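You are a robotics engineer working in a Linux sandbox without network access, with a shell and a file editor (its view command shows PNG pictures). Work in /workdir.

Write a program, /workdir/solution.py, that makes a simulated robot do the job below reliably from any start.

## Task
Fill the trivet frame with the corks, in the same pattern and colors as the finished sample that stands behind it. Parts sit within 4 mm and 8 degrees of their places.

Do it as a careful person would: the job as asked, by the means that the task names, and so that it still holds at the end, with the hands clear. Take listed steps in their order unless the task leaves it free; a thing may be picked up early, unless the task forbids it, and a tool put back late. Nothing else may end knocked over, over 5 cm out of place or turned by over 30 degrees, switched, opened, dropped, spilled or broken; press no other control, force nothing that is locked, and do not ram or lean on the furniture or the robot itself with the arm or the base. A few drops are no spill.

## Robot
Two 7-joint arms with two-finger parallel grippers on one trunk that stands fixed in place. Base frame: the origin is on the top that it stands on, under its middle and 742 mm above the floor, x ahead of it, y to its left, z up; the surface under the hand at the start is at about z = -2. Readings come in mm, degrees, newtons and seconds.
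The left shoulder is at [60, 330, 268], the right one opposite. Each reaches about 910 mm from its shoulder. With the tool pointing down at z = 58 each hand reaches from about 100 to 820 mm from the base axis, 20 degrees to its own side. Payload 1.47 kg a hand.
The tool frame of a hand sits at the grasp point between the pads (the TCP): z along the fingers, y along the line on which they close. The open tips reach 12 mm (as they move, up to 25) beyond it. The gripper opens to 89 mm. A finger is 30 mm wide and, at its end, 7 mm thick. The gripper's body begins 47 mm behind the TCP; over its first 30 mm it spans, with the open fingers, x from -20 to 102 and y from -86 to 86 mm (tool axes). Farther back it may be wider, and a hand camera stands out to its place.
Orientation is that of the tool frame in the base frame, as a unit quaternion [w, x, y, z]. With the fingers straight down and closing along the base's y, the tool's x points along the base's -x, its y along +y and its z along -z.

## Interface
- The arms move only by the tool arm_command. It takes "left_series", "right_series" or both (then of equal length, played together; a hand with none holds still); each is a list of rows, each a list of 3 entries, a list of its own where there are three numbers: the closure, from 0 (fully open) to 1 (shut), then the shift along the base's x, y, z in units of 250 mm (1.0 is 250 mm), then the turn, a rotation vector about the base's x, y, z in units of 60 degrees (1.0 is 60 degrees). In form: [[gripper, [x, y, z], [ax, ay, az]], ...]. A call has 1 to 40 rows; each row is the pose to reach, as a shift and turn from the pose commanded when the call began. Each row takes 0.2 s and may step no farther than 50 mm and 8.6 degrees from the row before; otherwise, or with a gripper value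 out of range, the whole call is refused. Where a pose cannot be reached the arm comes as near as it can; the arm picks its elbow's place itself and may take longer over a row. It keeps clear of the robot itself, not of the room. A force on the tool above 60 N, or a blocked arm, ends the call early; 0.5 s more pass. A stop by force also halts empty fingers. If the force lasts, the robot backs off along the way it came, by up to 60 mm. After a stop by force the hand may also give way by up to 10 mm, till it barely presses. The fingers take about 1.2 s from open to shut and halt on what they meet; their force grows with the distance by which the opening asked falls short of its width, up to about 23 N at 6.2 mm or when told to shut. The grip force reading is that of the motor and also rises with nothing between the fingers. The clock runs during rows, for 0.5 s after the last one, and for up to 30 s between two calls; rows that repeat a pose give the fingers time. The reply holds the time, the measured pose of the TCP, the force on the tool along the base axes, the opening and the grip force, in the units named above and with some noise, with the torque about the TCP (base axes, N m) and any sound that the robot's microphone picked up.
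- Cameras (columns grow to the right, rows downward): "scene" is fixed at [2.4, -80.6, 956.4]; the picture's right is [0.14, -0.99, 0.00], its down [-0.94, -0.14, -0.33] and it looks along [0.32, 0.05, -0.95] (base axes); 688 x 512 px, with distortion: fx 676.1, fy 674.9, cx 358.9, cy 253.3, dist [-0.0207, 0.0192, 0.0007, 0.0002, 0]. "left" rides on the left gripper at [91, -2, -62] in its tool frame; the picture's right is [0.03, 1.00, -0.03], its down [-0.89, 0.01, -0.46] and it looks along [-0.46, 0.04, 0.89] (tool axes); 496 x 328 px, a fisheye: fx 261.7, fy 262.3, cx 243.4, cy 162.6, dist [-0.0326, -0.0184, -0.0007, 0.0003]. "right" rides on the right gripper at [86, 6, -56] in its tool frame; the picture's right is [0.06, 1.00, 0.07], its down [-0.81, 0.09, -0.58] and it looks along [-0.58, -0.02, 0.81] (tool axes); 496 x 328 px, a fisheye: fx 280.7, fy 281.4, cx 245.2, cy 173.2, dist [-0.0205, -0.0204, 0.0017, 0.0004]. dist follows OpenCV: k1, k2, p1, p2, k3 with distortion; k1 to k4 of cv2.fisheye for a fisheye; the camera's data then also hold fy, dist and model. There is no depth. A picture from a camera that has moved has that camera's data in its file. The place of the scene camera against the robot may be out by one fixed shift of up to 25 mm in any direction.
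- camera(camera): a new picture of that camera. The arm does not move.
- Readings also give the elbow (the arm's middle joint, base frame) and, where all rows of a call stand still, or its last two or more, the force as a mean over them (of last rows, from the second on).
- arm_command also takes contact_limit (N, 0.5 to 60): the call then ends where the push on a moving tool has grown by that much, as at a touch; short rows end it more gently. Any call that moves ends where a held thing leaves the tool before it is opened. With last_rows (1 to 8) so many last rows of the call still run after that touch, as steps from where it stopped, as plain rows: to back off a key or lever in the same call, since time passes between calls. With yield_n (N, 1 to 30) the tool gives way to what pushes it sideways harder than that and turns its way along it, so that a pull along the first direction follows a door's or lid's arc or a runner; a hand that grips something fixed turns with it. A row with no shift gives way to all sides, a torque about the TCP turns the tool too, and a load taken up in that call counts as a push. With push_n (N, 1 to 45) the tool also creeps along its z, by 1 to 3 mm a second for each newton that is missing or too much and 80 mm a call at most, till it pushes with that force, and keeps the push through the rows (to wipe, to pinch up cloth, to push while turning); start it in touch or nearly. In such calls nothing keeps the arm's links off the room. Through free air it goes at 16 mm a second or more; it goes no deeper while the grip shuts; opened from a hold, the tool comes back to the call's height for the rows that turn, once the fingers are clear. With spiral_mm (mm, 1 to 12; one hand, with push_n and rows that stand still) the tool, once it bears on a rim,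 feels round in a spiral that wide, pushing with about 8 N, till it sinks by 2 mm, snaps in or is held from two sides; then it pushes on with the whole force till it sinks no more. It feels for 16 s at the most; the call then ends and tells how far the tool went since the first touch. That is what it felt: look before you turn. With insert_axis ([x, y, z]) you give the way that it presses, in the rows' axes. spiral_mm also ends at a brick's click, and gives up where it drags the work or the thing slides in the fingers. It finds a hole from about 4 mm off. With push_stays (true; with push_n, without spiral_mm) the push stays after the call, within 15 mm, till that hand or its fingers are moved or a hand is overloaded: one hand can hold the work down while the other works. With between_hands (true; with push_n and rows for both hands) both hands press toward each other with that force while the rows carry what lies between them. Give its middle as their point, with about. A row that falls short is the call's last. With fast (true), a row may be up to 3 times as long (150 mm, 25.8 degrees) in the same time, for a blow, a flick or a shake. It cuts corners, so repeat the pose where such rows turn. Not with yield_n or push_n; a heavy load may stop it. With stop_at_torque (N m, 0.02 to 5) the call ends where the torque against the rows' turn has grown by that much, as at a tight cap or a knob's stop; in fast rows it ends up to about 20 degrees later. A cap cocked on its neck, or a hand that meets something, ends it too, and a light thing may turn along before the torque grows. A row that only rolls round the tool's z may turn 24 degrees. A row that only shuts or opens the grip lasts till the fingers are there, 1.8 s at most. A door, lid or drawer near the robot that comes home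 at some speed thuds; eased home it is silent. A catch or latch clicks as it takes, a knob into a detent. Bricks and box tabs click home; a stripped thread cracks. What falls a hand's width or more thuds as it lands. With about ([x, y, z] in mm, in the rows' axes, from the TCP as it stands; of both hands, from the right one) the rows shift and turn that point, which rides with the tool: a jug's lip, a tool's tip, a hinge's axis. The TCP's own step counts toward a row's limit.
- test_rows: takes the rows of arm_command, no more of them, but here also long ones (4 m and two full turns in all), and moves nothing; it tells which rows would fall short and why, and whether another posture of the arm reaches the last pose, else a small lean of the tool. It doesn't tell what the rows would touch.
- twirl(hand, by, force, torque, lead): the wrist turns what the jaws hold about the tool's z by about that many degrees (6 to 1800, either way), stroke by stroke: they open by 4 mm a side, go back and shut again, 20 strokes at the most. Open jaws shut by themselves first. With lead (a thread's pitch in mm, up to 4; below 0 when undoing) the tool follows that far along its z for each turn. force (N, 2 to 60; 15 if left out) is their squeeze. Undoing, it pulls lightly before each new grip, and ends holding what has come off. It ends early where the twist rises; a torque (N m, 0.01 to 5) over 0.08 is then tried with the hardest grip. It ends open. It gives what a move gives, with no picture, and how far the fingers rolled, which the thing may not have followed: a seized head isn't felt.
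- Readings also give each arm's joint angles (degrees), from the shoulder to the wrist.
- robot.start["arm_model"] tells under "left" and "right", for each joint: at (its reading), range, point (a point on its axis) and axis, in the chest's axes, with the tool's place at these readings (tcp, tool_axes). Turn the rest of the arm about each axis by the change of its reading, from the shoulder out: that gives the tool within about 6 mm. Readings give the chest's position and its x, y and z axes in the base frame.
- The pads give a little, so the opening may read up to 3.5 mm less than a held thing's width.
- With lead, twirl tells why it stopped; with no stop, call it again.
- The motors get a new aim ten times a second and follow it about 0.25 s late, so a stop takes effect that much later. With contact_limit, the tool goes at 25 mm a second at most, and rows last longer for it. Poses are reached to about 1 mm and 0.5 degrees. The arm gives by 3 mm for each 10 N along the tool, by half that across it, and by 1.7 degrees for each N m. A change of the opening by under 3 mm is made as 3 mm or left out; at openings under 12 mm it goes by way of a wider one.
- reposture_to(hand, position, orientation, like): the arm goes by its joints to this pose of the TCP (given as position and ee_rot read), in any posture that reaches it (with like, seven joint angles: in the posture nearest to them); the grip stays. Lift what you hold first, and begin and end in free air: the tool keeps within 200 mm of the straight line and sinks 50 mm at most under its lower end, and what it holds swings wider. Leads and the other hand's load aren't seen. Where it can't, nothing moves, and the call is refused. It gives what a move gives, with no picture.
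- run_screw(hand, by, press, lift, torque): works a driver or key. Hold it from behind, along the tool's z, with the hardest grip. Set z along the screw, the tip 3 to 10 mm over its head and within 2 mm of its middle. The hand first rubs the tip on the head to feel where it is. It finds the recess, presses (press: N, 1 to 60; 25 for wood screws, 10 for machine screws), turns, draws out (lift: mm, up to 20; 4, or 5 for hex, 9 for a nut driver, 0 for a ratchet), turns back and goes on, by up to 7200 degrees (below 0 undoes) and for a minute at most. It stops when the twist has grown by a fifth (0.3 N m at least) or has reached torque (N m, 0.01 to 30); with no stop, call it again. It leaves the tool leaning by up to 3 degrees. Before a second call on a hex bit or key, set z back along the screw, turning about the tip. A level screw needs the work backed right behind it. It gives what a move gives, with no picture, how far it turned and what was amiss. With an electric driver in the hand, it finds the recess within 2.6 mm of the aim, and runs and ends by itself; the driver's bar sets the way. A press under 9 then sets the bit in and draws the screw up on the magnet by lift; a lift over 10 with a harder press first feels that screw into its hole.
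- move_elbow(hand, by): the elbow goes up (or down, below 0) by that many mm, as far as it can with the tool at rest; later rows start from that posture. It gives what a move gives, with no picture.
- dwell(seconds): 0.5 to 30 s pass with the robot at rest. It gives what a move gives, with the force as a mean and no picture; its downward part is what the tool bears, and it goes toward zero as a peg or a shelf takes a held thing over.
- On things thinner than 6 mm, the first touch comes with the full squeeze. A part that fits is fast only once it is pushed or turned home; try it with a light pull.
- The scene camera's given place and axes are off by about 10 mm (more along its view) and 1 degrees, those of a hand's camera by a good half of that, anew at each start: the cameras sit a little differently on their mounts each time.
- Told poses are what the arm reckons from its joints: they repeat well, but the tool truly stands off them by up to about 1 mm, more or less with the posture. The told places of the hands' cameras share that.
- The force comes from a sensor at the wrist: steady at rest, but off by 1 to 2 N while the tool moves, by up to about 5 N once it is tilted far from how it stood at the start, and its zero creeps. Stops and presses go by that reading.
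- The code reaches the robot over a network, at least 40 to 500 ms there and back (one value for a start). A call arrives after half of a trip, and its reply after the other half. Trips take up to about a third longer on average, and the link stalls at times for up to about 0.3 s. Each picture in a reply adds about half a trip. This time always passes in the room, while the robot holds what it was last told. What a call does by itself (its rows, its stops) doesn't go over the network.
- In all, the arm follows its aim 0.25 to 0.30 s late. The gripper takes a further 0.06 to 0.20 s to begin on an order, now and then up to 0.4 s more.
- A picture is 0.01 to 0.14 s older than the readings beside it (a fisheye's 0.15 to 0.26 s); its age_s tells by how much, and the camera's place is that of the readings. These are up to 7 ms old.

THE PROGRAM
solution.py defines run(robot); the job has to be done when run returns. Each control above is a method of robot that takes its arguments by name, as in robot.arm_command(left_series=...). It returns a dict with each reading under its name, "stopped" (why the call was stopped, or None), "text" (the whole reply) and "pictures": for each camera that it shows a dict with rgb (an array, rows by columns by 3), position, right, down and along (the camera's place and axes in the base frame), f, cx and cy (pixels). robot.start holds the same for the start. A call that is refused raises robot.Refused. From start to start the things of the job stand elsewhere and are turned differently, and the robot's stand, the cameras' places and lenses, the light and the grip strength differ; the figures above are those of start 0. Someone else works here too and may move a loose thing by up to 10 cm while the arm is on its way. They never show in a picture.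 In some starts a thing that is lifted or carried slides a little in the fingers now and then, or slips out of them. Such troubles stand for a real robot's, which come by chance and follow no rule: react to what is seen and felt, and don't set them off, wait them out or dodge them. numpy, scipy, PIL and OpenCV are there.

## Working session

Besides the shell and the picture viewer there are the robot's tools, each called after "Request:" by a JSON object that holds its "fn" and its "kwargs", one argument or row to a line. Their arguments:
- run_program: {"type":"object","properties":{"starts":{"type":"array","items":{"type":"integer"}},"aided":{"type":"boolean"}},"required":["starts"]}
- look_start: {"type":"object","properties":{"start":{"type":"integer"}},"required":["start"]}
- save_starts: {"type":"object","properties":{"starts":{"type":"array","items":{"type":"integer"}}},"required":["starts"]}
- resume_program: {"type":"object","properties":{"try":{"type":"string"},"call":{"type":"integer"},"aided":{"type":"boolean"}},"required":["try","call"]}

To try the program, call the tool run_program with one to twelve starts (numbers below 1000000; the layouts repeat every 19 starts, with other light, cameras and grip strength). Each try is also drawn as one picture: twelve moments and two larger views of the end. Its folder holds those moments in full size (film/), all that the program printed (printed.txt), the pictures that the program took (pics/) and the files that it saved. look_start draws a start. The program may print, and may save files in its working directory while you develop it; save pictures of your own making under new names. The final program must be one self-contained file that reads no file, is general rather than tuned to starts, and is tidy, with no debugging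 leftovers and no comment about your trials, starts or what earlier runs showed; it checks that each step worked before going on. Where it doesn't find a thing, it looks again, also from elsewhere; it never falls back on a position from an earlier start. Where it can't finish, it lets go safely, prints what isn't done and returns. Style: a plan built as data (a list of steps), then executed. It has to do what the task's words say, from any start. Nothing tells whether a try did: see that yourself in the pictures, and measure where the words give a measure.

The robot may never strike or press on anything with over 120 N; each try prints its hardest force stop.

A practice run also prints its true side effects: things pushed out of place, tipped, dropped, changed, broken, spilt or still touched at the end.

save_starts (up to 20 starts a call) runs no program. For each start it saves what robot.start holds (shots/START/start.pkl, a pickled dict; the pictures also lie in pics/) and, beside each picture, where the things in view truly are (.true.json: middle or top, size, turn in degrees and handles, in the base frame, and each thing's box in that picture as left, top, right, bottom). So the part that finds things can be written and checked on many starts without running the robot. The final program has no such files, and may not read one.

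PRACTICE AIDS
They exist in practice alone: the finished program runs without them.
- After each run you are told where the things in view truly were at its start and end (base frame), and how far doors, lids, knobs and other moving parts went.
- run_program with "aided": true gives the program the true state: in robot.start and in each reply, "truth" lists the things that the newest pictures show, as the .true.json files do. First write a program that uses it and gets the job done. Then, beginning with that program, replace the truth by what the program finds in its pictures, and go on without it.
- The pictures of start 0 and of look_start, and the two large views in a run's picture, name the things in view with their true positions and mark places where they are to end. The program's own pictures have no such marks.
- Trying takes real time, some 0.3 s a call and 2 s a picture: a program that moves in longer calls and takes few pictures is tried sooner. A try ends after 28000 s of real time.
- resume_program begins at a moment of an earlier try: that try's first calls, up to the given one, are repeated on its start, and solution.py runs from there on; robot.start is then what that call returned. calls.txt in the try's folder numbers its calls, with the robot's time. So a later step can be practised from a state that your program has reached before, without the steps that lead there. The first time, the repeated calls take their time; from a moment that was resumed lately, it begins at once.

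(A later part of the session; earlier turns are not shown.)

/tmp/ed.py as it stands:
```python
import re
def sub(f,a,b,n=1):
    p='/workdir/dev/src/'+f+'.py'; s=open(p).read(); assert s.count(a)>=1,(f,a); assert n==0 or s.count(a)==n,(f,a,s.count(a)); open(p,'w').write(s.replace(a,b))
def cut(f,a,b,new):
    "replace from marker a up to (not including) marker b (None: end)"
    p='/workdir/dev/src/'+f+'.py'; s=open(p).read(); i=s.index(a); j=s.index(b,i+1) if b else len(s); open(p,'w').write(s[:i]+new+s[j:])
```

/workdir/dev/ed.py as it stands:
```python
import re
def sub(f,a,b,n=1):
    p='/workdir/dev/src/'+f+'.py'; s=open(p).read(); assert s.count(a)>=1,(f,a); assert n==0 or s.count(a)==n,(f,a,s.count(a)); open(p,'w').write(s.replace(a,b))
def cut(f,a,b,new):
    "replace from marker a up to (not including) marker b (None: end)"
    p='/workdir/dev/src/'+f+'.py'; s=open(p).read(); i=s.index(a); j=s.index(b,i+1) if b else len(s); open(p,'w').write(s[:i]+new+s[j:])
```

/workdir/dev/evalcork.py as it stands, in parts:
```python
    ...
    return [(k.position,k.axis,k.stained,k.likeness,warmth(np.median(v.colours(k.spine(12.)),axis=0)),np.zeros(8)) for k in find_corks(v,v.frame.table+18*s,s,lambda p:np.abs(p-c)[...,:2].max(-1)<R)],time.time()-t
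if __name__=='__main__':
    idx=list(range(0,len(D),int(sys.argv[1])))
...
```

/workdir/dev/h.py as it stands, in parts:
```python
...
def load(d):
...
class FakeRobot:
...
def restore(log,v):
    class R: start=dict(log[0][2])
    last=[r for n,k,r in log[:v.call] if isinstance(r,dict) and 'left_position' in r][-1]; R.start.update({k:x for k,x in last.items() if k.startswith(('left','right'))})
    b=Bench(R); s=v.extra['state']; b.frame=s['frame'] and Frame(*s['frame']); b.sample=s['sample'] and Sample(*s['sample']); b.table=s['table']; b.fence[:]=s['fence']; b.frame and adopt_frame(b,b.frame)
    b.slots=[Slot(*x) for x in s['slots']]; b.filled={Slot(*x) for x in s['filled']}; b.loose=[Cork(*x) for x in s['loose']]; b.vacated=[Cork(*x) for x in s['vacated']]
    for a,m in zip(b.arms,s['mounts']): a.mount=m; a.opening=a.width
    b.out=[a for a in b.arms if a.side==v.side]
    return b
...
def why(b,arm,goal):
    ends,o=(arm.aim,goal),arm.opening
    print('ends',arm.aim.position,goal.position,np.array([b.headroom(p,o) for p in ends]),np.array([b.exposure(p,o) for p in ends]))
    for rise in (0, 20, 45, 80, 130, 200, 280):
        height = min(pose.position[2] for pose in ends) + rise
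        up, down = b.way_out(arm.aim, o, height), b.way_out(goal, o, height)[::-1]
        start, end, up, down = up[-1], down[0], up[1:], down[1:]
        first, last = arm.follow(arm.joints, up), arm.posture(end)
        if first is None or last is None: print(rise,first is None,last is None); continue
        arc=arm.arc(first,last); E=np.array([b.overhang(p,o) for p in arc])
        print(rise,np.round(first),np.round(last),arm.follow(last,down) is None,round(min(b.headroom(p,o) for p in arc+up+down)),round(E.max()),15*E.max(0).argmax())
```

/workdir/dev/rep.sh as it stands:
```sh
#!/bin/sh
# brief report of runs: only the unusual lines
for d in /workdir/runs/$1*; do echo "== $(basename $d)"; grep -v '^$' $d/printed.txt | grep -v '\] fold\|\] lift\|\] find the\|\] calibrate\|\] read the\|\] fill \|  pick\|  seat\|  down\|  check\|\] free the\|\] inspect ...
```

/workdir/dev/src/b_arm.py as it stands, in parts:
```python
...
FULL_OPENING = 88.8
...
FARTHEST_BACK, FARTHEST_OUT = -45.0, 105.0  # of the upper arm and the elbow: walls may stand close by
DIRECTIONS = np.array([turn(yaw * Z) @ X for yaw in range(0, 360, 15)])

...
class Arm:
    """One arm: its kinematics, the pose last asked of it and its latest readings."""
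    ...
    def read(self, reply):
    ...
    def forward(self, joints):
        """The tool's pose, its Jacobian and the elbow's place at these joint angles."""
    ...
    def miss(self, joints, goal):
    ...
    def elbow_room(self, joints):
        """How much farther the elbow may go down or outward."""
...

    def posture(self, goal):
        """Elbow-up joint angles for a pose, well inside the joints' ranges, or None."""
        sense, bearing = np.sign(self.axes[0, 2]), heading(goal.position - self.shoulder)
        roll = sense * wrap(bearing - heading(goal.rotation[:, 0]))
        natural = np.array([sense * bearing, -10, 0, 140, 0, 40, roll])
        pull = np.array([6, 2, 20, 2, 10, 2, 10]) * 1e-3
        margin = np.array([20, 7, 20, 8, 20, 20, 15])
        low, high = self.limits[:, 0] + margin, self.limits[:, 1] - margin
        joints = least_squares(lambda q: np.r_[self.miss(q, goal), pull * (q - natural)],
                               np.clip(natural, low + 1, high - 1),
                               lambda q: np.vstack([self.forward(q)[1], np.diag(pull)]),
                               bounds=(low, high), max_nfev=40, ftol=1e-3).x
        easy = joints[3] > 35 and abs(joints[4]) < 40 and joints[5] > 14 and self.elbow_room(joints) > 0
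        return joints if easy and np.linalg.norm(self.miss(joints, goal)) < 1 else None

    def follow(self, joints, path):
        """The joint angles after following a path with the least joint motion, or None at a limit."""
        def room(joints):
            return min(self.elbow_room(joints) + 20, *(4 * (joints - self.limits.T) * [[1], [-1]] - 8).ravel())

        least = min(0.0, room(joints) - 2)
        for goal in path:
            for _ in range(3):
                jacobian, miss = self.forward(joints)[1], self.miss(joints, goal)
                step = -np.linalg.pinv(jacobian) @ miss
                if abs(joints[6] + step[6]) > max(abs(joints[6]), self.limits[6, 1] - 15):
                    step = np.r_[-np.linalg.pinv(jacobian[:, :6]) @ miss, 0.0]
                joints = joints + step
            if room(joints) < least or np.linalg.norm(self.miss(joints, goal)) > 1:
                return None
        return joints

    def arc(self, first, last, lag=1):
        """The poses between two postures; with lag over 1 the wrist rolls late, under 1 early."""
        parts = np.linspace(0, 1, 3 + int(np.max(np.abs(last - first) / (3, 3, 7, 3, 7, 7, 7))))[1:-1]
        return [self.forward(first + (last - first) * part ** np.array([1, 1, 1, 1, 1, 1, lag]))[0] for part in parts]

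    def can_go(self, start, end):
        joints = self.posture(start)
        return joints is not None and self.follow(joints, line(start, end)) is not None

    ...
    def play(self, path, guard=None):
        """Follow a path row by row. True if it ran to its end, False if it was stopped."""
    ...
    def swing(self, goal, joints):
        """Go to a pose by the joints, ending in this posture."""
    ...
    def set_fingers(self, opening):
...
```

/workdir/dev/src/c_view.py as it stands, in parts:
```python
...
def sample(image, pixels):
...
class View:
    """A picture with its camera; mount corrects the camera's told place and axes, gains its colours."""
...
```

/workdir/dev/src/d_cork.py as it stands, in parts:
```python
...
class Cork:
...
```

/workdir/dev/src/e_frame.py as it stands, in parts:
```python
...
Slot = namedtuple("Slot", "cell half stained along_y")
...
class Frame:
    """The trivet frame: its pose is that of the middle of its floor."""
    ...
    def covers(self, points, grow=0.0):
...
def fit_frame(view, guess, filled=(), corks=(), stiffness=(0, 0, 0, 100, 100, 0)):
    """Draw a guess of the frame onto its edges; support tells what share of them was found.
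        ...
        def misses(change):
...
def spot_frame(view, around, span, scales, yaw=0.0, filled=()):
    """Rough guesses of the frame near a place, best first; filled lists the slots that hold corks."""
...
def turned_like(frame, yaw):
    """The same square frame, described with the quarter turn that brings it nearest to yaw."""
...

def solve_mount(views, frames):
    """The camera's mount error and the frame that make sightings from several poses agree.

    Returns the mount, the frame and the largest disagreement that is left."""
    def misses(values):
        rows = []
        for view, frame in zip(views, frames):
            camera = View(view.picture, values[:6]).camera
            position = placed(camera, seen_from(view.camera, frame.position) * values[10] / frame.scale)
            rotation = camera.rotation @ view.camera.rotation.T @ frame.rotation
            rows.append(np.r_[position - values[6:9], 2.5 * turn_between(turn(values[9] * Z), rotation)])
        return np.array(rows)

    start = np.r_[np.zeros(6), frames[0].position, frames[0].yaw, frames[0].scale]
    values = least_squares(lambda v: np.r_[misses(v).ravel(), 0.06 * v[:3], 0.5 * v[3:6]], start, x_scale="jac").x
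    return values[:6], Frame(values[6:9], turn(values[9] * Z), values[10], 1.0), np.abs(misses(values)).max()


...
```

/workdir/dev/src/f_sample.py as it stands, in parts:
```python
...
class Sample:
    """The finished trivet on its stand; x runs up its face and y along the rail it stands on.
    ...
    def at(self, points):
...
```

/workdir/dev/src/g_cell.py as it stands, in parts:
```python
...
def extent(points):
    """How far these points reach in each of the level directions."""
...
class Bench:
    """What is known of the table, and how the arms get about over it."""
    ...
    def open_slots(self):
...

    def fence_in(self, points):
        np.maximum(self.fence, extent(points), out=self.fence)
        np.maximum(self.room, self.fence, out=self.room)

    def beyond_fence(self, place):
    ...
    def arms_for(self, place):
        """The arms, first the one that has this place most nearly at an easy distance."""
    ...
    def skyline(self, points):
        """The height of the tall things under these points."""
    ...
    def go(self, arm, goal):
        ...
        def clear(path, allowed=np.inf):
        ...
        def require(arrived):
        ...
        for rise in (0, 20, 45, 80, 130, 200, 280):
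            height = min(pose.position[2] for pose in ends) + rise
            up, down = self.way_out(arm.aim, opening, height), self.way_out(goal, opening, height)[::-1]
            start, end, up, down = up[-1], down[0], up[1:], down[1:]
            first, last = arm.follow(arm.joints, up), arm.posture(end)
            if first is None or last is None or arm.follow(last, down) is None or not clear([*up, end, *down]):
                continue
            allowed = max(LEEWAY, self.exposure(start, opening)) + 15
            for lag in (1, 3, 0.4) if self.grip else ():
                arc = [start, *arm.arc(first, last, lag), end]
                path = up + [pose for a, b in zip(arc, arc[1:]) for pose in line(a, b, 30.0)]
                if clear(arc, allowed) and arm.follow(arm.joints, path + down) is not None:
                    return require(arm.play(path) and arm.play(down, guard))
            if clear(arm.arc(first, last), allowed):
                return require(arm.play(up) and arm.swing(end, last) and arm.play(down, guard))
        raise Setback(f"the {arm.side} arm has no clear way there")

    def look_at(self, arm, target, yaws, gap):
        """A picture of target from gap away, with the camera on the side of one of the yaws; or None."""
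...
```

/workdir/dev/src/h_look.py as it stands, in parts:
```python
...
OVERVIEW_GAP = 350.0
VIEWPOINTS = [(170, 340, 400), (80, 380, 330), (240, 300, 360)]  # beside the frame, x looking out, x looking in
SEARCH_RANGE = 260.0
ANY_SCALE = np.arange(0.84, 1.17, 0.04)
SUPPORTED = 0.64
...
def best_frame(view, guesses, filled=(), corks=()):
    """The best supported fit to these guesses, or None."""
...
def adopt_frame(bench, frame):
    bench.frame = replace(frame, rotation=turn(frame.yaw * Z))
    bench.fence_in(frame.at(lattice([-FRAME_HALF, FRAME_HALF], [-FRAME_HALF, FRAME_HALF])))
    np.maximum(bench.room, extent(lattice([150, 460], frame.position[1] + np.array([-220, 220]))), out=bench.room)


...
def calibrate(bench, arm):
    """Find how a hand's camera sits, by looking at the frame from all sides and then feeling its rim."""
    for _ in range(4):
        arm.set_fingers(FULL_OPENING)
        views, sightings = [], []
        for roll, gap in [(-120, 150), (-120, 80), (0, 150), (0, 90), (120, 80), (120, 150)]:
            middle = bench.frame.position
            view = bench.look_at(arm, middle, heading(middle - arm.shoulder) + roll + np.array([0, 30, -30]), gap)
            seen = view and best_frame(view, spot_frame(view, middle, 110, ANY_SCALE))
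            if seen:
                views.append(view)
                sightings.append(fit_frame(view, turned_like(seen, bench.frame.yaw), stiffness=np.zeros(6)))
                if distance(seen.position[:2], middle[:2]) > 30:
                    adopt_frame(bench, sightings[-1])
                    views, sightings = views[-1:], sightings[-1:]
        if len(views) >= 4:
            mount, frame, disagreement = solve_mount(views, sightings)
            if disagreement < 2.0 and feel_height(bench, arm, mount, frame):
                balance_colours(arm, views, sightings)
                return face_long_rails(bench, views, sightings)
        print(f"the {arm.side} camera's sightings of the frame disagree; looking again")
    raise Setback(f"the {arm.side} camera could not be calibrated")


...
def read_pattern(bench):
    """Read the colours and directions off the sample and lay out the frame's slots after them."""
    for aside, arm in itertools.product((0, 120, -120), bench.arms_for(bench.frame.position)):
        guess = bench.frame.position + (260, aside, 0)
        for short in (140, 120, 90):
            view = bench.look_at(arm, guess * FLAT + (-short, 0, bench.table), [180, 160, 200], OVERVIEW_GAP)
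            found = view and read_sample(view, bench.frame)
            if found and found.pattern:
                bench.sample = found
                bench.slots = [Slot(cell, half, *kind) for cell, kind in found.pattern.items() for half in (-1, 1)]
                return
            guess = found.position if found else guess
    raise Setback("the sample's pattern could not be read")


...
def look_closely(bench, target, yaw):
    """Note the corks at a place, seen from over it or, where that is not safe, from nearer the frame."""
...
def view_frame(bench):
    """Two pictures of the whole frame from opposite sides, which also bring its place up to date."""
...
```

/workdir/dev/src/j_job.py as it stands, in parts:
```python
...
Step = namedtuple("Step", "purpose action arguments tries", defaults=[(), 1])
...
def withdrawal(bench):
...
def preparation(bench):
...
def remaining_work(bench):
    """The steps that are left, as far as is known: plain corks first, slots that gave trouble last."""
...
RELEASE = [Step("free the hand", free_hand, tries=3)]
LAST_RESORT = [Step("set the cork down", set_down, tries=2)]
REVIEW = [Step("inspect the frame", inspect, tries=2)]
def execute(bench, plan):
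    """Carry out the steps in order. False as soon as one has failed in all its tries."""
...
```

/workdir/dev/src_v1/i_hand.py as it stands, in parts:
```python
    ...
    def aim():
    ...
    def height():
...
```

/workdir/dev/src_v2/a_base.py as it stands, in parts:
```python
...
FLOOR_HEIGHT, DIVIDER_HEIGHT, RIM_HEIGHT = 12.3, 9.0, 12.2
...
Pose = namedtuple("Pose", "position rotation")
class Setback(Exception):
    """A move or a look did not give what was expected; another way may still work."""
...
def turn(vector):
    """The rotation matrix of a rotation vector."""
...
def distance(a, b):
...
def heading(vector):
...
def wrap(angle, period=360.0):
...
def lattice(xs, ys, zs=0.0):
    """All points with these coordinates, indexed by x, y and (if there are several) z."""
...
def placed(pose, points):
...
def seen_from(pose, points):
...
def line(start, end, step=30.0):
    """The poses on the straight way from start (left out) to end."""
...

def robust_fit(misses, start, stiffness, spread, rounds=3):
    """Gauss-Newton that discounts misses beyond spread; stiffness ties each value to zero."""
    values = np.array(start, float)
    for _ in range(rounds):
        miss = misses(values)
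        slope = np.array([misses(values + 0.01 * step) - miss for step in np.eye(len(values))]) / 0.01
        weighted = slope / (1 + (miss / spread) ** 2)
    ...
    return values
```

```bash
cd /workdir && export OMP_NUM_THREADS=1 OPENBLAS_NUM_THREADS=1 && cat > /tmp/t1.py <<'E'
exec(open('/workdir/dev/h.py').read())
import re
for d in sorted(glob.glob('runs/01[458]_*')):
    log,vs=load(d)
    tab=vs[-1].extra['state']['table']; fr=vs[-1].extra['state']['frame']
    for side in ('left','right'):
        V=[v for v in vs if v.tag=='calibrate' and v.side==side][:6]
        if not V: continue
        views,S=[],[]
        for v in V:
            f=Frame(*v.extra['state']['frame'])
            seen=best_frame(v,spot_frame(v,f.position,110,ANY_SCALE))
            if seen: views.append(v); S.append(fit_frame(v,turned_like(seen,f.yaw),stiffness=np.zeros(6)))
        pickle.dump(([v.picture for v in views],[(s.position,s.rotation,s.scale) for s in S],tab,fr[2]),open(f'/tmp/cal_{d[5:]}_{side}.pkl','wb'))
        m,f,dis=solve_mount(views,S)
        print(d[5:],side,len(views),m,round(f.table,1),round(f.scale,3),round(dis,2),'| table',round(tab,1),np.array([s.scale for s in S]),flush=True)
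E
timeout 560 python /tmp/t1.py
```

```text
014_start69 left 6 [ 0.19 -4.66 -2.4  -0.34 -0.04 -0.06] 1.7 0.998 0.45 | table -3.3 [1. 1. 1. 1. 1. 1.]
014_start69 right 6 [ 0.55 -1.21 -0.75  0.15  0.08  0.02] -8.9 0.996 0.44 | table -3.3 [0.96 0.92 0.96 0.96 0.92 0.96]
014_start70 left 6 [ 5.34  3.7   1.31 -0.04  0.51  0.15] -1.4 0.978 0.51 | table -9.3 [1.04 1.04 1.04 1.04 1.04 1.04]
014_start70 right 6 [-3.08  6.14  3.1   0.19  0.24  0.2 ] -4.7 0.974 0.45 | table -9.3 [1. 1. 1. 1. 1. 1.]
014_start72 left 6 [ 3.7  -5.07 -2.9   0.38  0.12 -0.04] -17.5 0.984 0.54 | table -7.1 [0.92 0.92 0.92 0.92 0.92 0.92]
014_start72 right 6 [-0.13 -5.03 -2.56 -0.5  -0.06 -0.01] -11.1 0.979 0.55 | table -7.1 [0.96 0.92 0.96 0.96 0.92 0.96]
014_start73 left 6 [ 22.26  83.61 -55.93  -1.09  -8.49  12.89] 128.2 0.74 35.28 | table -6.1 [0.96 0.92 0.92 0.92 0.92 0.92]
014_start73 right 6 [ 1.41  2.67  1.59 -0.24 -0.43 -0.36] -1.6 0.975 0.83 | table -6.1 [1. 1. 1. 1. 1. 1.]
014_start74 left 5 [-2.04 -5.17 -2.68  0.06  0.52 -0.28] -6.5 1.041 0.38 | table -4.3 [1.04 1.04 1.04 1.04 1.04]
014_start74 right 6 [-3.61 -0.55 -0.53 -0.1  -0.09  0.04] -8.6 1.043 0.54 | table -4.3 [1.04 1.   1.04 1.   1.   1.04]
014_start79 left 6 [ 0.77  1.82  0.96 -0.3  -0.7  -0.47] 3.2 1.008 0.77 | table -0.7 [1.08 1.08 1.08 1.08 1.08 1.08]
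014_start79 right 6 [ 1.6  -0.75 -0.59 -0.02 -0.04 -0.07] -2.6 1.008 0.55 | table -0.7 [1. 1. 1. 1. 1. 1.]
015_start100 left 6 [ 5.35  4.08 10.27 -0.18 -0.17 -0.7 ] -4.5 0.994 0.4 | table -5.0 [1.   1.   1.   1.   1.   1.04]
015_start100 right 6 [ 0.74 -0.72 -0.44 -0.84  0.43  0.2 ] 2.3 0.992 0.52 | table -5.0 [1.   1.   1.   1.04 1.   1.  ]
015_start101 left 6 [-1.38  7.74  4.5  -0.22  0.27  0.17] 3.1 0.973 0.38 | table -6.5 [1.04 1.04 1.04 1.04 1.04 1.04]
015_start101 right 6 [0.41 4.56 2.73 0.55 0.67 0.38] -2.4 0.975 0.97 | table -6.5 [1. 1. 1. 1. 1. 1.]
015_start102 left 6 [ 5.31  3.71  3.24 -0.7   0.46 -0.01] -0.6 1.009 0.67 | table -3.6 [1.08 1.08 1.08 1.08 1.08 1.08]
015_start102 right 6 [-0.91  7.95  5.68  0.29 -0.2  -0.19] 3.3 1.011 0.38 | table -3.6 [1.04 1.04 1.04 1.04 1.08 1.04]
015_start103 left 6 [-6.86 -3.1  -6.1  -0.21  0.07 -0.84] -2.1 0.918 0.92 | table -3.5 [0.92 0.92 0.92 0.92 0.92 0.92]
015_start103 right 6 [ 3.81  1.62  1.46 -0.25  0.19 -0.  ] -1.9 0.924 1.14 | table -3.5 [0.92 0.92 0.92 0.92 0.92 0.92]
015_start104 left 6 [-0.86  6.59  3.04  0.82  0.12  0.05] 4.8 0.932 0.59 | table -4.4 [0.96 1.   0.96 0.96 0.96 0.96]
015_start104 right 6 [ 0.29  2.13  1.2  -0.31  0.09  0.01] -6.6 0.928 0.7 | table -4.4 [0.92 0.92 0.92 0.88 0.92 0.92]
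015_start109 left 6 [ 0.27  7.95  5.84 -0.74  0.38  0.14] -1.0 0.985 0.55 | table -10.1 [1.   1.04 1.   1.04 1.04 1.  ]
015_start109 right 6 [ 1.84  8.26  4.81 -0.36  0.78  0.38] 4.6 0.989 0.71 | table -10.1 [1.04 1.08 1.04 1.08 1.08 1.04]
015_start113 left 6 [ 2.55  0.04 -0.07  0.33  0.24 -0.49] -5.8 1.03 0.34 | table -7.0 [1.04 1.04 1.04 1.04 1.04 1.04]
015_start113 right 6 [ 5.64  3.91  2.34  0.44 -0.79 -0.54] -8.7 1.026 0.91 | table -7.0 [1.04 1.   1.04 1.   1.   1.04]
015_start96 left 6 [-2.45  2.34  1.28  0.03  0.18  0.14] -7.6 0.976 0.8 | table -7.7 [0.96 0.92 0.96 0.92 0.92 0.96]
015_start96 right 6 [ 8.8   0.33  0.8   0.65  0.3  -0.11] -2.2 0.977 0.62 | table -7.7 [1. 1. 1. 1. 1. 1.]
018_start203 left 6 [0.38 0.23 0.63 0.68 0.38 0.13] -9.0 0.971 0.54 | table -9.0 [0.96 0.92 0.92 0.92 0.92 0.92]
018_start203 right 6 [ 3.37 -3.34 -2.07 -0.65  0.77  0.4 ] -13.9 0.973 0.5 | table -9.0 [0.96 0.92 0.96 0.92 0.92 0.96]
018_start212 left 6 [-7.2  -3.26 -2.2  -0.25 -0.01  0.15] -24.9 1.01 0.28 | table 0.0 [0.92 0.88 0.92 0.88 0.88 0.92]
018_start213 left 6 [ 0.26 -0.09 -2.58  0.45  0.37 -0.49] -9.0 1.02 0.38 | table -8.7 [0.96 0.96 0.96 0.96 0.92 0.96]
018_start213 right 4 [-2.52  3.18  1.91 -0.28  0.07  0.11] -20.7 1.019 0.43 | table -8.7 [0.96 0.92 0.92 0.96]
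018_start216 left 6 [-2.93  9.08  4.73 -1.15  0.07  0.1 ] 13.8 1.008 0.74 | table -3.7 [1.08 1.12 1.08 1.08 1.12 1.08]
018_start216 right 6 [ 0.88 -0.02 -0.08 -0.18  0.56  0.4 ] -5.3 1.011 0.45 | table -3.7 [1.   0.96 1.   0.96 0.96 1.  ]
018_start217 left 6 [-1.86  3.68 -7.98  0.41  0.59  0.83] -4.1 0.92 1.4 | table -3.9 [0.88 0.88 0.88 0.88 0.88 0.92]
018_start217 right 6 [ 2.54 -2.23 -1.19 -0.16  0.34  0.14] -12.5 0.925 0.7 | table -3.9 [0.88 0.84 0.88 0.88 0.88 0.88]
018_start237 left 6 [-0.6  -2.4  -1.31 -0.41 -0.12 -0.13] 2.5 0.932 0.42 | table -4.0 [1. 1. 1. 1. 1. 1.]
018_start237 right 6 [-3.15 -0.78 -0.03  0.53  0.18  0.11] -6.7 0.934 0.66 | table -4.0 [0.96 0.92 0.96 0.92 0.92 0.96]
```

```bash
cd /workdir && cp -r dev/src dev/src_v3 && cat > /tmp/e1.py <<'E'
exec(open('/workdir/dev/ed.py').read())
sub('e_frame','def solve_mount(views, frames):','def solve_mount(views, frames, table):')
sub('e_frame','''    Returns the mount, the frame and the largest disagreement that is left."""''','''    The camera's height is settled by the table's rough height. Returns the mount, the frame and
    the largest disagreement that is left."""''')
sub('e_frame','''    start = np.r_[np.zeros(6), frames[0].position, frames[0].yaw, frames[0].scale]
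    values = least_squares(lambda v: np.r_[misses(v).ravel(), 0.06 * v[:3], 0.5 * v[3:6]], start, x_scale="jac").x
''','''    def ties(values):
        return np.r_[0.06 * values[:3], 0.5 * values[3:6], 0.2 * (values[8] - FLOOR_HEIGHT - table)]

    start = np.r_[np.zeros(6), frames[0].position, frames[0].yaw, frames[0].scale]
    values = least_squares(lambda values: np.r_[misses(values).ravel(), ties(values)], start, x_scale="jac").x
''')
sub('h_look','solve_mount(views, sightings)','solve_mount(views, sightings, bench.table)')
sub('h_look','np.arange(0.84, 1.17, 0.04)','np.arange(0.76, 1.25, 0.04)')
E
python /tmp/e1.py && export OMP_NUM_THREADS=1 OPENBLAS_NUM_THREADS=1 && cat > /tmp/t2.py <<'E'
exec(open('/workdir/dev/h.py').read())
for f in sorted(glob.glob('/tmp/cal_018*')):
    P,S,tab,sc=pickle.load(open(f,'rb'))
    m,fr,dis=solve_mount([View(p) for p in P],[Frame(*s) for s in S],0.0)
    print(f[9:],m,round(fr.table,1),round(fr.scale,3),round(dis,2),tab)
E
python /tmp/t2.py; sh dev/rep.sh 018_start217 170 40; grep -n "ANY_SCALE" dev/src/*.py
```

```text
018_start203_left.pkl [-0.09  4.38 -6.73  0.68  0.38  0.13] -0.4 0.97 0.54 -8.95747301803767
018_start203_right.pkl [  3.26   3.3  -13.09  -0.65   0.77   0.4 ] -0.8 0.972 0.49 -8.95747301803767
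018_start212_left.pkl [ -6.68   8.61 -21.09  -0.25  -0.01   0.15] -2.1 1.007 0.29 0.0
018_start213_left.pkl [ 0.2   2.15 -5.71  0.45  0.37 -0.48] -5.0 1.019 0.38 -8.659696152597608
018_start213_right.pkl [ -3.61  12.11 -13.97  -0.29   0.07   0.11] -1.8 1.016 0.42 -8.659696152597608
018_start216_left.pkl [-3.45  3.04 15.78 -1.15  0.07  0.1 ] 1.0 1.009 0.74 -3.724962411901524
018_start216_right.pkl [ 1.11  2.74 -3.81 -0.18  0.56  0.4 ] -0.5 1.01 0.46 -3.724962411901524
018_start217_left.pkl [-1.94  4.97 -9.82  0.41  0.59  0.83] -1.8 0.92 1.4 -3.9100561504064535
018_start217_right.pkl [  2.78   3.78 -11.7   -0.17   0.35   0.14] -0.2 0.924 0.71 -3.9100561504064535
018_start237_left.pkl [-0.74 -3.19 -0.07 -0.41 -0.12 -0.13] 1.0 0.932 0.42 -3.9911220028411565
018_start237_right.pkl [-3.22  3.04 -5.64  0.53  0.18  0.11] 0.2 0.933 0.67 -3.9911220028411565
== 018_start217
[63]     boards 4 [(([360.2, 378.9,   6.1]), 271, 145, 0.91), (([ 379.2, -103.9,    6.1]), 227, 140, 0.9)] 14
[94]     corks Counter({(True, True): 8, (False, True): 5, (False, False): 3})
[137]   the cork is not seen to lie in its slot
[141]     inspect 2 weakest [7.2 6.1] strays [] 0.83
[183]   the cork is not seen to lie in its slot
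[187]     inspect 4 weakest [7.1 6.4 6.1] strays [] 0.84
[229]   something is in the way over the slot
[242]     inspect 4 weakest [6.5 5.9 5.7] strays [(([ 2.7, -0.5, 10.8]), ([-0.,  1., -0.]), 6.5)] 0.93
[246]     roll left True [-0.4 -0.2 -0.1] [14.5 -4.3 -1.3]
[248]       end [ 14.9  -1.2 -14.3]
[254]     inspect 5 weakest [7.1 6.2 6.1] strays [] 0.82
[261]   the left arm has no clear way there
[272]     inspect 5 weakest [7.3 6.1 5.9] strays [] 0.94
[285]   the left arm has no clear way there
[286]   the left arm has no clear way there
[286] set the cork down
[289]   the left arm cannot go straight there
[289] the left arm has no clear way there
[289]   the frame does not show
[289] the left arm has no clear way there
[289]   the frame does not show
[289]   the left arm has no clear way there
[289] Not done: stained slot A of cell (-1, 0), stained slot B of cell (-1, 0), stained slot A of cell (0, -1), stained slot B of cell (0, -1), plain slot A of cell (0, 0
[289] cpu 71
dev/src/h_look.py:6:ANY_SCALE = np.arange(0.76, 1.25, 0.04)
dev/src/h_look.py:29:        frame = view and best_frame(view, spot_frame(view, target + FLOOR_HEIGHT * Z, 280, ANY_SCALE))
dev/src/h_look.py:43:            seen = view and best_frame(view, spot_frame(view, middle, 110, ANY_SCALE))
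```

```bash
cd /workdir && export OMP_NUM_THREADS=1 OPENBLAS_NUM_THREADS=1 && cat > /tmp/t3.py <<'E'
exec(open('/workdir/dev/h.py').read())
print([(f[13:-4],round(cdist(*[np.array([s[0][:2] for s in pickle.load(open(f,'rb'))[1]])]*2).max())) for f in sorted(glob.glob('/tmp/cal_01[58]*'))])
for d in sorted(glob.glob('runs/01[458]_*')):
    log,vs=load(d); fr=vs[-1].extra['state']['frame']
    for v in [v for v in vs if v.tag=='find_frame'][:1]:
        t=time.time(); f=best_frame(v,spot_frame(v,np.array([400,60,FLOOR_HEIGHT]),280,ANY_SCALE))
        print(d[5:],f and (f.position-fr[0],round(f.scale/fr[2],2),round(f.support,2)),round(time.time()-t,1))
E
python /tmp/t3.py
```

```text
[('start100_left', 18), ('start100_right', 6), ('start101_left', 7), ('start101_right', 6), ('start102_left', 13), ('start102_right', 12), ('start103_left', 18), ('start103_right', 10), ('start104_left', 4), ('start104_right', 11), ('start109_left', 20), ('start109_right', 14), ('start113_left', 7), ('start113_right', 11), ('start96_left', 13), ('start96_right', 19), ('start203_left', 7), ('start203_right', 12), ('start212_left', 19), ('start213_left', 9), ('start213_right', 22), ('start216_left', 16), ('start216_right', 9), ('start217_left', 5), ('start217_right', 11), ('start237_left', 15), ('start237_right', 11)]
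014_start69 (array([-2.45,  1.27,  2.29]), np.float64(1.0), np.float64(0.85)) 1.9
014_start70 (array([ 0.67, 10.59, -1.08]), np.float64(1.03), np.float64(0.94)) 1.7
014_start72 (array([-2.32,  8.61,  1.16]), np.float64(0.98), np.float64(0.86)) 1.7
014_start73 (array([-72.39, -49.22,  -0.78]), np.float64(0.98), np.float64(0.82)) 1.8
014_start74 (array([-4.69,  1.95, -0.57]), np.float64(1.0), np.float64(0.85)) 1.7
014_start79 (array([-79.37, -62.66,  -6.49]), np.float64(1.03), np.float64(0.9)) 1.7
015_start100 (array([8.86, 4.14, 3.35]), np.float64(1.01), np.float64(0.77)) 1.7
015_start101 (array([ -3.55, -56.4 ,  -2.05]), np.float64(1.03), np.float64(0.83)) 1.7
015_start102 (array([ 5.67,  9.09, -9.99]), np.float64(1.03), np.float64(0.97)) 1.6
015_start103 (array([-5.16, -7.3 , -2.69]), np.float64(1.0), np.float64(0.84)) 1.6
015_start104 (array([-2.36,  1.4 ,  3.09]), np.float64(1.03), np.float64(0.87)) 1.6
015_start109 (array([13.16,  1.96,  0.97]), np.float64(1.01), np.float64(0.76)) 1.6
015_start113 (array([-1.45,  4.01,  0.48]), np.float64(1.01), np.float64(0.82)) 1.6
015_start96 (array([ 6.98, -3.59,  8.47]), np.float64(0.98), np.float64(0.95)) 1.7
018_start203 (array([0.6 , 3.47, 9.58]), np.float64(0.99), np.float64(0.77)) 1.6
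018_start212 (array([ 9.65, -1.56, 19.58]), np.float64(0.95), np.float64(0.87)) 1.6
018_start213 (array([1.79, 2.18, 8.29]), np.float64(0.98), np.float64(0.82)) 1.7
018_start216 (array([13.27, -1.76,  1.83]), np.float64(1.03), np.float64(0.9)) 1.6
018_start217 (array([-2.24,  1.97, -1.98]), np.float64(0.99), np.float64(0.93)) 1.6
018_start237 (array([-5.2 , -2.88, -6.66]), np.float64(1.03), np.float64(0.96)) 1.6
```

```bash
cd /workdir && export OMP_NUM_THREADS=1 OPENBLAS_NUM_THREADS=1
python - <<'E'
exec(open('/workdir/dev/ed.py').read())
sub('h_look','if distance(seen.position[:2], middle[:2]) > 30:','if distance(seen.position[:2], middle[:2]) > 40:')
E
cat > /tmp/t4.py <<'E'
exec(open('/workdir/dev/h.py').read())
L=[];S={}
for d in sorted(glob.glob('runs/01[2458]_*')):
    log,vs=load(d)
    q=np.array([k['like'] for n,k,r in log if n=='reposture_to']); L.append(q)
    J=np.array([r[s+'_joint angles'] for n,k,r in log[8:] if isinstance(r,dict) and 'left_position' in r for s in('left','right')])
    st=vs[-1].extra['state']
    print(d[5:],int(d[14:])%19,len(q),'like q3>30:',(abs(q[:,2])>30).sum(),'>45:',(abs(q[:,2])>45).sum(),'actual max q3,q5',abs(J[:,2]).max(),abs(J[:,4]).max(),'frame',np.round(st['frame'][0][:2]),'sample',st['sample'] and (np.round(st['sample'][0][:2]),st['sample'][1]))
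    v=[v for v in vs if v.tag=='review_grip']
    if v:
        start={k:x for k,x in log[0][2].items() if k!='pictures'}
        S[d[5:]]=(start,v[0].extra['state'])
pickle.dump(S,open('dev/states.pkl','wb'))
E
python /tmp/t4.py
```

```text
012_start59 2 65 like q3>30: 2 >45: 1 actual max q3,q5 87.3 31.9 frame [330.  95.] sample (array([543., 120.]), np.float64(11.0))
012_start60 3 100 like q3>30: 1 >45: 1 actual max q3,q5 105.5 35.7 frame [281. -29.] sample (array([542.,  -6.]), np.float64(10.0))
012_start61 4 57 like q3>30: 1 >45: 1 actual max q3,q5 49.1 40.3 frame [281. 225.] sample (array([541., 250.]), np.float64(0.0))
012_start68 11 54 like q3>30: 2 >45: 2 actual max q3,q5 61.4 15.4 frame [326. -58.] sample (array([594., -61.]), np.float64(-7.0))
012_start73 16 54 like q3>30: 1 >45: 1 actual max q3,q5 55.8 23.5 frame [237. 147.] sample None
012_start74 17 36 like q3>30: 0 >45: 0 actual max q3,q5 2.4 1.4 frame [274. 253.] sample None
014_start69 12 55 like q3>30: 3 >45: 3 actual max q3,q5 122.9 47.7 frame [311. 150.] sample (array([552., 193.]), np.float64(14.0))
014_start70 13 60 like q3>30: 1 >45: 1 actual max q3,q5 59.1 25.8 frame [253.  55.] sample (array([481.,  19.]), np.float64(2.0))
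014_start72 15 55 like q3>30: 0 >45: 0 actual max q3,q5 67.7 37.5 frame [316. -84.] sample (array([ 561., -107.]), np.float64(-25.0))
014_start73 16 79 like q3>30: 5 >45: 1 actual max q3,q5 96.0 46.0 frame [314. 195.] sample (array([565., 186.]), np.float64(1.0))
014_start74 17 60 like q3>30: 0 >45: 0 actual max q3,q5 45.1 40.8 frame [279. 251.] sample (array([548., 265.]), np.float64(-4.0))
014_start79 3 71 like q3>30: 2 >45: 2 actual max q3,q5 76.1 32.6 frame [360.  28.] sample (array([542.,  -4.]), np.float64(10.0))
015_start100 5 65 like q3>30: 2 >45: 0 actual max q3,q5 49.4 25.1 frame [263. 132.] sample (array([436.,  40.]), np.float64(-15.0))
015_start101 6 62 like q3>30: 2 >45: 2 actual max q3,q5 68.6 24.2 frame [254.  58.] sample (array([528.,   4.]), np.float64(-13.0))
015_start102 7 107 like q3>30: 3 >45: 2 actual max q3,q5 71.6 42.4 frame [286.  95.] sample (array([487.,  81.]), np.float64(0.0))
015_start103 8 62 like q3>30: 0 >45: 0 actual max q3,q5 39.5 24.8 frame [272. 150.] sample (array([499.,  54.]), np.float64(-14.0))
015_start104 9 85 like q3>30: 4 >45: 2 actual max q3,q5 69.1 40.1 frame [290. 117.] sample (array([575., 101.]), np.float64(28.0))
015_start109 14 130 like q3>30: 5 >45: 5 actual max q3,q5 78.7 31.3 frame [299.  56.] sample (array([511.,  63.]), np.float64(-4.0))
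015_start113 18 59 like q3>30: 0 >45: 0 actual max q3,q5 41.3 32.8 frame [267. 220.] sample (array([542., 218.]), np.float64(12.0))
015_start96 1 71 like q3>30: 4 >45: 3 actual max q3,q5 73.5 26.2 frame [350. 196.] sample (array([564., 169.]), np.float64(-5.0))
018_start203 13 53 like q3>30: 2 >45: 2 actual max q3,q5 72.7 25.3 frame [254.  54.] sample (array([477.,  17.]), np.float64(0.0))
018_start212 3 52 like q3>30: 0 >45: 0 actual max q3,q5 7.1 1.1 frame [282. -29.] sample None
018_start213 4 61 like q3>30: 1 >45: 1 actual max q3,q5 58.6 35.8 frame [282. 222.] sample (array([540., 250.]), np.float64(2.0))
018_start216 7 551 like q3>30: 32 >45: 23 actual max q3,q5 94.9 45.2 frame [287.  95.] sample (array([484.,  86.]), np.float64(1.0))
018_start217 8 62 like q3>30: 4 >45: 3 actual max q3,q5 124.6 58.4 frame [273. 150.] sample (array([498.,  55.]), np.float64(-17.0))
018_start237 9 65 like q3>30: 1 >45: 0 actual max q3,q5 60.6 42.8 frame [289. 116.] sample (array([575., 102.]), np.float64(30.0))
```

```bash
cd /workdir && export OMP_NUM_THREADS=1 OPENBLAS_NUM_THREADS=1 && cat > /tmp/t5.py <<'E'
exec(open('/workdir/dev/h.py').read())
print(np.array(FakeRobot().start['arm_model']['left']['range']).T)
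for d in ['018_start217','018_start203','015_start109','015_start96','014_start69']:
    log,vs=load('runs/'+d)
    for i,(n,k,r) in enumerate(log):
        if n=='reposture_to' and abs(k['like'][2])>30:
            nxt=[v for v in vs if v.call>i]
            print(d,i,k['hand'],np.round(k['position']),np.round(k['like']),isinstance(r,dict) and np.round(r[k['hand']+'_joint angles']),nxt and nxt[0].tag)
E
python /tmp/t5.py; sh dev/rep.sh 018_start216 170 14;  sh dev/rep.sh 018_start213 170 14
```

```text
[[-175. -116. -175.   -3. -175.  -95. -175.]
 [ 175.  118.  175.  181.  175.  178.  175.]]
018_start217 59 left [401. 317. 541.] [-66.  -2.  66.  62.   2. 129. 160.] [-60.  -2.  60.  62.   1. 129. 161.] survey
018_start217 84 left [522. 146. 199.] [  64.   -3.  -42.  130.   -4.   38. -160.] [  59.   -3.  -37.  129.   -2.   38. -161.] look_closely
018_start217 256 left [461. 360.  92.] [-89.  -9.  88. 143.   6.  36. 160.] [-89. -10.  88. 143.   8.  36. 159.] review_grip
018_start217 274 left [462. 361.  91.] [-91.  -6.  88. 143.   2.  36. 160.] [-91.  -7.  89. 143.   4.  36. 159.] review_grip
018_start203 68 left [459. 270. 126.] [-53.  -8.  61. 139.  10.  45. 160.] [-50.  -7.  58. 139.   9.  45. 161.] look_closely
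018_start203 236 left [460. 230. 133.] [-61. -11.  74. 137.  15.  47. 160.] [-59. -11.  73. 137.  14.  47. 160.] review_grip
015_start109 18 left [334. -13. 107.] [110.   9. -59. 133.  11.  43. 160.] [114.  10. -63. 133.  14.  43. 158.] feel_height
015_start109 66 left [496. 314. 125.] [ 78.   9. -77. 133.  12.  46. 160.] [ 76.   8. -74. 133.  11.  46. 161.] look_closely
015_start109 235 left [517. 346. 167.] [ 59.   4. -62. 125.   4.  53. 160.] [ 62.   4. -64. 125.   5.  53. 160.] review_grip
015_start109 431 left [494. 311. 125.] [ 80.   9. -78. 133.  13.  46. 160.] [ 80.   9. -79. 133.  12.  46. 160.] look_closely
015_start109 516 left [497. 312. 125.] [ 77.   9. -76. 132.  12.  46. 160.] [ 76.   9. -74. 132.  12.  46. 160.] look_closely
015_start96 50 left [400. 373. 337.] [-53. -23.  37. 115.  11.  94. 160.] [-50. -22.  35. 115.  10.  93. 161.] survey
015_start96 65 left [454. 440. 127.] [-91. -12.  75. 138.  16.  46. 160.] [-90. -11.  74. 138.  14.  46. 161.] look_closely
015_start96 72 right [462. -63. 127.] [ -10.   14.   45.  122.  -13.   49. -160.] [  -9.   14.   44.  122.  -13.   49. -160.] look_closely
015_start96 200 left [464. 481.  91.] [ 28.   8. -49. 135.   9.  40. 160.] [ 28.   8. -48. 135.  10.  40. 160.] review_grip
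014_start69 65 left [479. 376. 132.] [  81.  -18.  -86.  135.  -24.   49. -160.] [  82.  -19.  -86.  134.  -26.   50. -159.] look_closely
014_start69 178 left [487. 418. 116.] [-110.  -26.   96.  132.   35.   51.  150.] [-110.  -28.   95.  132.   36.   52.  149.] review_grip
014_start69 197 left [489. 339. 107.] [  80.  -17.  -85.  144.  -25.   30. -160.] [  81.  -18.  -86.  144.  -26.   30. -159.] review_grip
== 018_start216
[58]     boards 4 [(([381.5, 287.6,   6.3]), 249, 147, 0.91), (([ 356.9, -197.8,    6.3]), 220, 160, 0.9)] 10
[74]     corks Counter({(False, True): 10, (True, True): 8})
[96]   the left arm has no clear way there
[107]     inspect 1 weakest [9.4] strays [] 0.92
[214]   # arm_command ['stopped in row 7 (left hand): the held thing left the tool']
[214]   the left arm was stopped on its way
[220]     inspect 7 weakest [9.2 8.  7.2] strays [] 0.92
[222]   the right arm has no clear way there
[227]     inspect 7 weakest [9.8 9.5 7.5] strays [] 0.9
[230]     not as expected [480.  255.2  16.6] 6.2
[237]   # elbow right [232.9, -115.0, 379.9]
[287]     boards 4 [(([381. , 286.5,   6.3]), 250, 148, 0.91), (([ 355.7, -196.1,    6.3]), 219, 160, 0.91)] 12
[319]     corks Counter({(True, True): 8})
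[319]   no fitting cork can be taken
== 018_start213
[27] the right arm has no clear way there
[66]     boards 4 [(([347.5,  19.8,   1.3]), 230, 145, 0.92), (([228.7, 481.1,   1.3]), 268, 157, 0.91)] 17
[66] the right arm has no clear way there
[67]   #REFUSED reposture_to it found no way there; nothing moved
[67] the right arm: it found no way there; nothing moved
[80]     corks Counter({(True, True): 8, (False, True): 7, (False, False): 1})
[124]   the left arm cannot go straight there
[128]     inspect 3 weakest [8.4 7.4 6. ] strays [] 0.88
[203]   the cork is not seen to lie in its slot
[207]     inspect 6 weakest [6.8 6.5 6. ] strays [(([42.3, 50. , 11.3]), ([0., 1., 0.]), 7.5)] 0.88
[211]     roll left True [ 0.5  0.1 -0.3] [-6.4 -1.4 -0.1]
[213]       end [ -6.9   0.1 -14.4]
[219]     inspect 7 weakest [6.6 6.6 6. ] strays [] 0.9
[312]   the cork is not seen to lie in its slot
```

```bash
cd /workdir && cat > /tmp/e2.py <<'E'
exec(open('/workdir/dev/ed.py').read())
sub('b_arm','''DIRECTIONS =''','''EASY_JOINTS = np.array([[-155, -38, -30, 35, -40, 14, -160], [155, 111, 30, 173, 40, 158, 160]])
DIRECTIONS =''')
cut('b_arm','    def posture(self, goal):','    def follow(','''    def posture(self, goal, slack=0.0):
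        """Elbow-up joint angles for a pose, no more than slack outside their easy ranges, or None."""
        sense, bearing = np.sign(self.axes[0, 2]), heading(goal.position - self.shoulder)
        roll = sense * wrap(bearing - heading(goal.rotation[:, 0]))
        natural = np.array([sense * bearing, -10, 0, 140, 0, 40, roll])
        pull = np.array([6, 2, 20, 2, 10, 2, 10]) * 1e-3
        low, high = EASY_JOINTS[0] - slack, EASY_JOINTS[1] + slack
        joints = least_squares(lambda q: np.r_[self.miss(q, goal), pull * (q - natural)],
                               np.clip(natural, low + 1, high - 1),
                               lambda q: np.vstack([self.forward(q)[1], np.diag(pull)]),
                               bounds=(low, high), max_nfev=40, ftol=1e-3).x
        reached = np.linalg.norm(self.miss(joints, goal)) < 1 + slack
        return joints if reached and self.elbow_room(joints) > -5 * slack else None

''')
cut('b_arm','    def arc(','    def can_go','''    def arc(self, first, last):
        """The poses that the tool passes when the joints go evenly from one posture to another."""
        parts = np.linspace(0, 1, 3 + int(np.max(np.abs(last - first) / (3, 3, 7, 3, 7, 7, 7))))[1:-1]
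        return [self.forward(first + (last - first) * part)[0] for part in parts]

''')
sub('g_cell','arm.posture(end)','arm.posture(end, slack=3.0)')
cut('g_cell','            for lag in','        raise Setback(f"the {arm.side} arm has no clear','''            curved = [start, *arm.arc(first, last), end]
            for way in (curved, straightened(curved)) if self.grip or not clear(curved, allowed) else ():
                path = up + [pose for a, b in zip(way, way[1:]) for pose in line(a, b, 30.0)]
                reached = arm.follow(arm.joints, path) if clear(way, allowed) else None
                if reached is not None and np.abs(reached - last).max() < 25:
                    return require(arm.play(path) and arm.play(down, guard))
            if clear(curved, allowed):
                return require(arm.play(up) and arm.swing(end, last) and arm.play(down, guard))
''')
sub('a_base','def robust_fit(','''def straightened(path):
    """A path with the same turns, along the straight line between its ends."""
    positions = np.linspace(path[0].position, path[-1].position, len(path))
    return [Pose(position, pose.rotation) for position, pose in zip(positions, path)]


def robust_fit(''')
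sub('h_look','''                bench.sample = found
''','''                bench.sample = found
                bench.make_room(found.position)
''')
sub('h_look','''    np.maximum(bench.room, extent(lattice([150, 460], frame.position[1] + np.array([-220, 220]))), out=bench.room)''','''    bench.make_room(lattice([150, 460], frame.position[1] + np.array([-220, 220])))''')
sub('g_cell','''    def fence_in(self, points):
        np.maximum(self.fence, extent(points), out=self.fence)
        np.maximum(self.room, self.fence, out=self.room)
''','''    def make_room(self, points):
        self.room = np.maximum(self.room, extent(points))

    def fence_in(self, points):
        np.maximum(self.fence, extent(points), out=self.fence)
        self.make_room(points)
''')
E
python /tmp/e2.py
sed -i "s/b.frame and adopt_frame(b,b.frame)/b.frame and adopt_frame(b,b.frame); b.room=np.maximum(b.room,b.fence); b.sample and b.make_room(b.sample.position)/" dev/h.py
cat > dev/kin.py <<'E'
"kinematic dry run of the job on recorded states. usage: kin.py part nparts seed"
exec(open('/workdir/dev/h.py').read())
import builtins
S=pickle.load(open('/workdir/dev/states.pkl','rb'))
class Refused(Exception): pass
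class Kin:
    Refused=Refused
    def __init__(s,start): s.start=start; s.n=Counter()
    def reply(s,a,q):
        p=a.forward(q)[0]
        return {a.side+'_ee_rot':Rotation.from_matrix(p.rotation).as_quat(scalar_first=True),a.side+'_position':p.position,a.side+'_joint angles':q,a.side+'_width':max(a.opening,s.w),'stopped':None}
    def arm_command(s,left_series=None,right_series=None,**k):
        a=s.b.arms[left_series is None]; q=a.joints; rows=left_series or right_series
        if len(rows)>4 and not k: s.n['rows',bool(s.b.grip)]+=sys._getframe(4).f_code.co_name=='go'
        for g,d,r in rows:
            goal=Pose(a.aim.position+250*np.array(d),turn(60*np.array(r))@a.aim.rotation)
            for _ in range(4):
                J,m=a.forward(q)[1],a.miss(q,goal); st=-np.linalg.pinv(J)@m
                if abs(q[6]+st[6])>max(abs(q[6]),160): st=np.r_[-np.linalg.pinv(J[:,:6])@m,0]
                q=q+st
        return s.reply(a,q)
    def reposture_to(s,hand,position,orientation,like):
        s.n['swing',bool(s.b.grip)]+=1
        return s.reply(s.b.arms[hand=='right'],np.array(like))
debug=lambda *a:None
class V:
    def __init__(s,t): s.tool=t
Arm.look=lambda a:V(a.pose)
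def review_grip(b,p): b.arms[0].robot.w=p.width; return p
def see_held(b,v,held): return replace(b.grip.cork,position=placed(v.tool,held))
sight_frame=lambda *a:True
note_corks=lambda *a:None
fit_cork=lambda v,g,*a:replace(g,likeness=9)
def inspect(b): view_frame(b)
REVIEW[0]=Step('inspect',inspect,tries=2)
_lg=let_go
def let_go(b):
    g=b.grip; c=replace(g.cork,position=placed(g.arm.aim,seen_from(g.pose,g.cork.position)),axis=g.arm.aim.rotation@(g.cork.axis@g.pose.rotation))
    if not b.frame.covers(c.position): b.loose.append(c)
    _lg(b)
def survey(b):
    aside,near,far=VIEWPOINTS[b.surveys%3]; b.surveys+=1
    for arm in b.arms_for(b.frame.position):
        arm.set_fingers(FULL_OPENING); y=b.frame.position[1]+aside*np.sign(arm.shoulder[1])
        for x,yaws in [(near,[180,160,200]),(far,[0])]:
            if not b.look_at(arm,np.array([x,y,b.table]),yaws,OVERVIEW_GAP): print('  noview',arm.side,x)
    for c in b.loose[::5]: look_closely(b,c.position,rng.uniform(0,360))
def make(name,seed):
    global rng
    rng=np.random.default_rng(seed); start,s=S[name]; r=Kin(start); r.w=0; b=r.b=Bench(r)
    for a in b.arms: a.read(r.reply(a,a.joints)); a.aim=a.pose
    execute(b,preparation(b)[:4])
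    b.sample=Sample(*s['sample']); b.table=s['table']; b.fence[:]=s['fence']; adopt_frame(b,Frame(*s['frame'])); b.room=np.maximum(b.room,b.fence); b.make_room(b.sample.position)
    b.slots=[Slot(*x) for x in s['slots']]; b.loose=[Cork(*x) for x in s['loose']]
    for c in b.loose: c.likeness=9
    for _ in range(50*(seed%2)):
        f=replace(b.frame,position=b.frame.position+turn(rng.uniform(0,360)*Z)@X*rng.uniform(40,100),rotation=turn((b.frame.yaw+rng.uniform(-40,40))*Z))
        edge=f.at(lattice(np.linspace(-90,90,9),np.linspace(-90,90,9)))
        if not any(f.covers(c.position,45) for c in b.loose) and b.skyline(edge).max()<b.table+40: adopt_frame(b,f); break
    return r,b
if __name__=='__main__':
  part,nparts,seed=map(int,sys.argv[1:4])
  names=list({int(n[9:])%19:n for n in S}.values())
  for name in sys.argv[4:] or names[part::nparts]:
    out=[]; print=lambda *a: out.append(' '.join(map(str,a))); t=time.time()
    r,b=make(name,seed)
    execute(b,[Step('survey',survey)]); spare=6
    while spare and b.open_slots():
        if not execute(b,remaining_work(b)[:7]):
            spare-=1
            if not execute(b,RELEASE): execute(b,LAST_RESORT)
        execute(b,REVIEW)
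    execute(b,withdrawal(b))
    builtins.print(name,int(name[9:])%19,len(b.filled),[r.n[k] for k in [('swing',False),('rows',False),('swing',True),('rows',True)]],round(time.time()-t),dict(Counter(o.strip() for o in out if o.startswith(('  ','the ')))),flush=True)
E
export OMP_NUM_THREADS=1 OPENBLAS_NUM_THREADS=1; (python dev/kin.py 0 2 0 > /tmp/k0 2>&1 & python dev/kin.py 1 2 0 > /tmp/k1 2>&1; wait); cat /tmp/k0 /tmp/k1
```

```text
012_start59 2 18 [40, 0, 6, 13] 9 {}
018_start213 4 7 [85, 5, 5, 4] 10 {'no fitting cork can be taken': 6}
014_start69 12 18 [36, 1, 4, 14] 7 {}
014_start72 15 18 [39, 0, 4, 14] 8 {}
014_start74 17 18 [39, 1, 8, 15] 9 {}
015_start101 6 18 [38, 0, 2, 16] 7 {}
018_start217 8 8 [82, 0, 4, 4] 5 {'no fitting cork can be taken': 6}
015_start109 14 18 [38, 2, 8, 12] 8 {}
015_start96 1 9 [89, 4, 3, 6] 6 {'no fitting cork can be taken': 6}
014_start79 3 18 [39, 4, 2, 17] 9 {}
012_start68 11 18 [40, 2, 1, 17] 8 {}
018_start203 13 18 [40, 2, 5, 14] 9 {'the left arm has no clear way there': 1}
014_start73 16 18 [39, 0, 1, 17] 8 {}
015_start100 5 18 [39, 2, 4, 16] 11 {'the left arm has no clear way there': 1}
018_start216 7 18 [44, 0, 7, 13] 9 {'the right arm has no clear way there': 1}
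018_start237 9 18 [40, 0, 9, 10] 7 {}
015_start113 18 18 [40, 1, 7, 11] 7 {}
```

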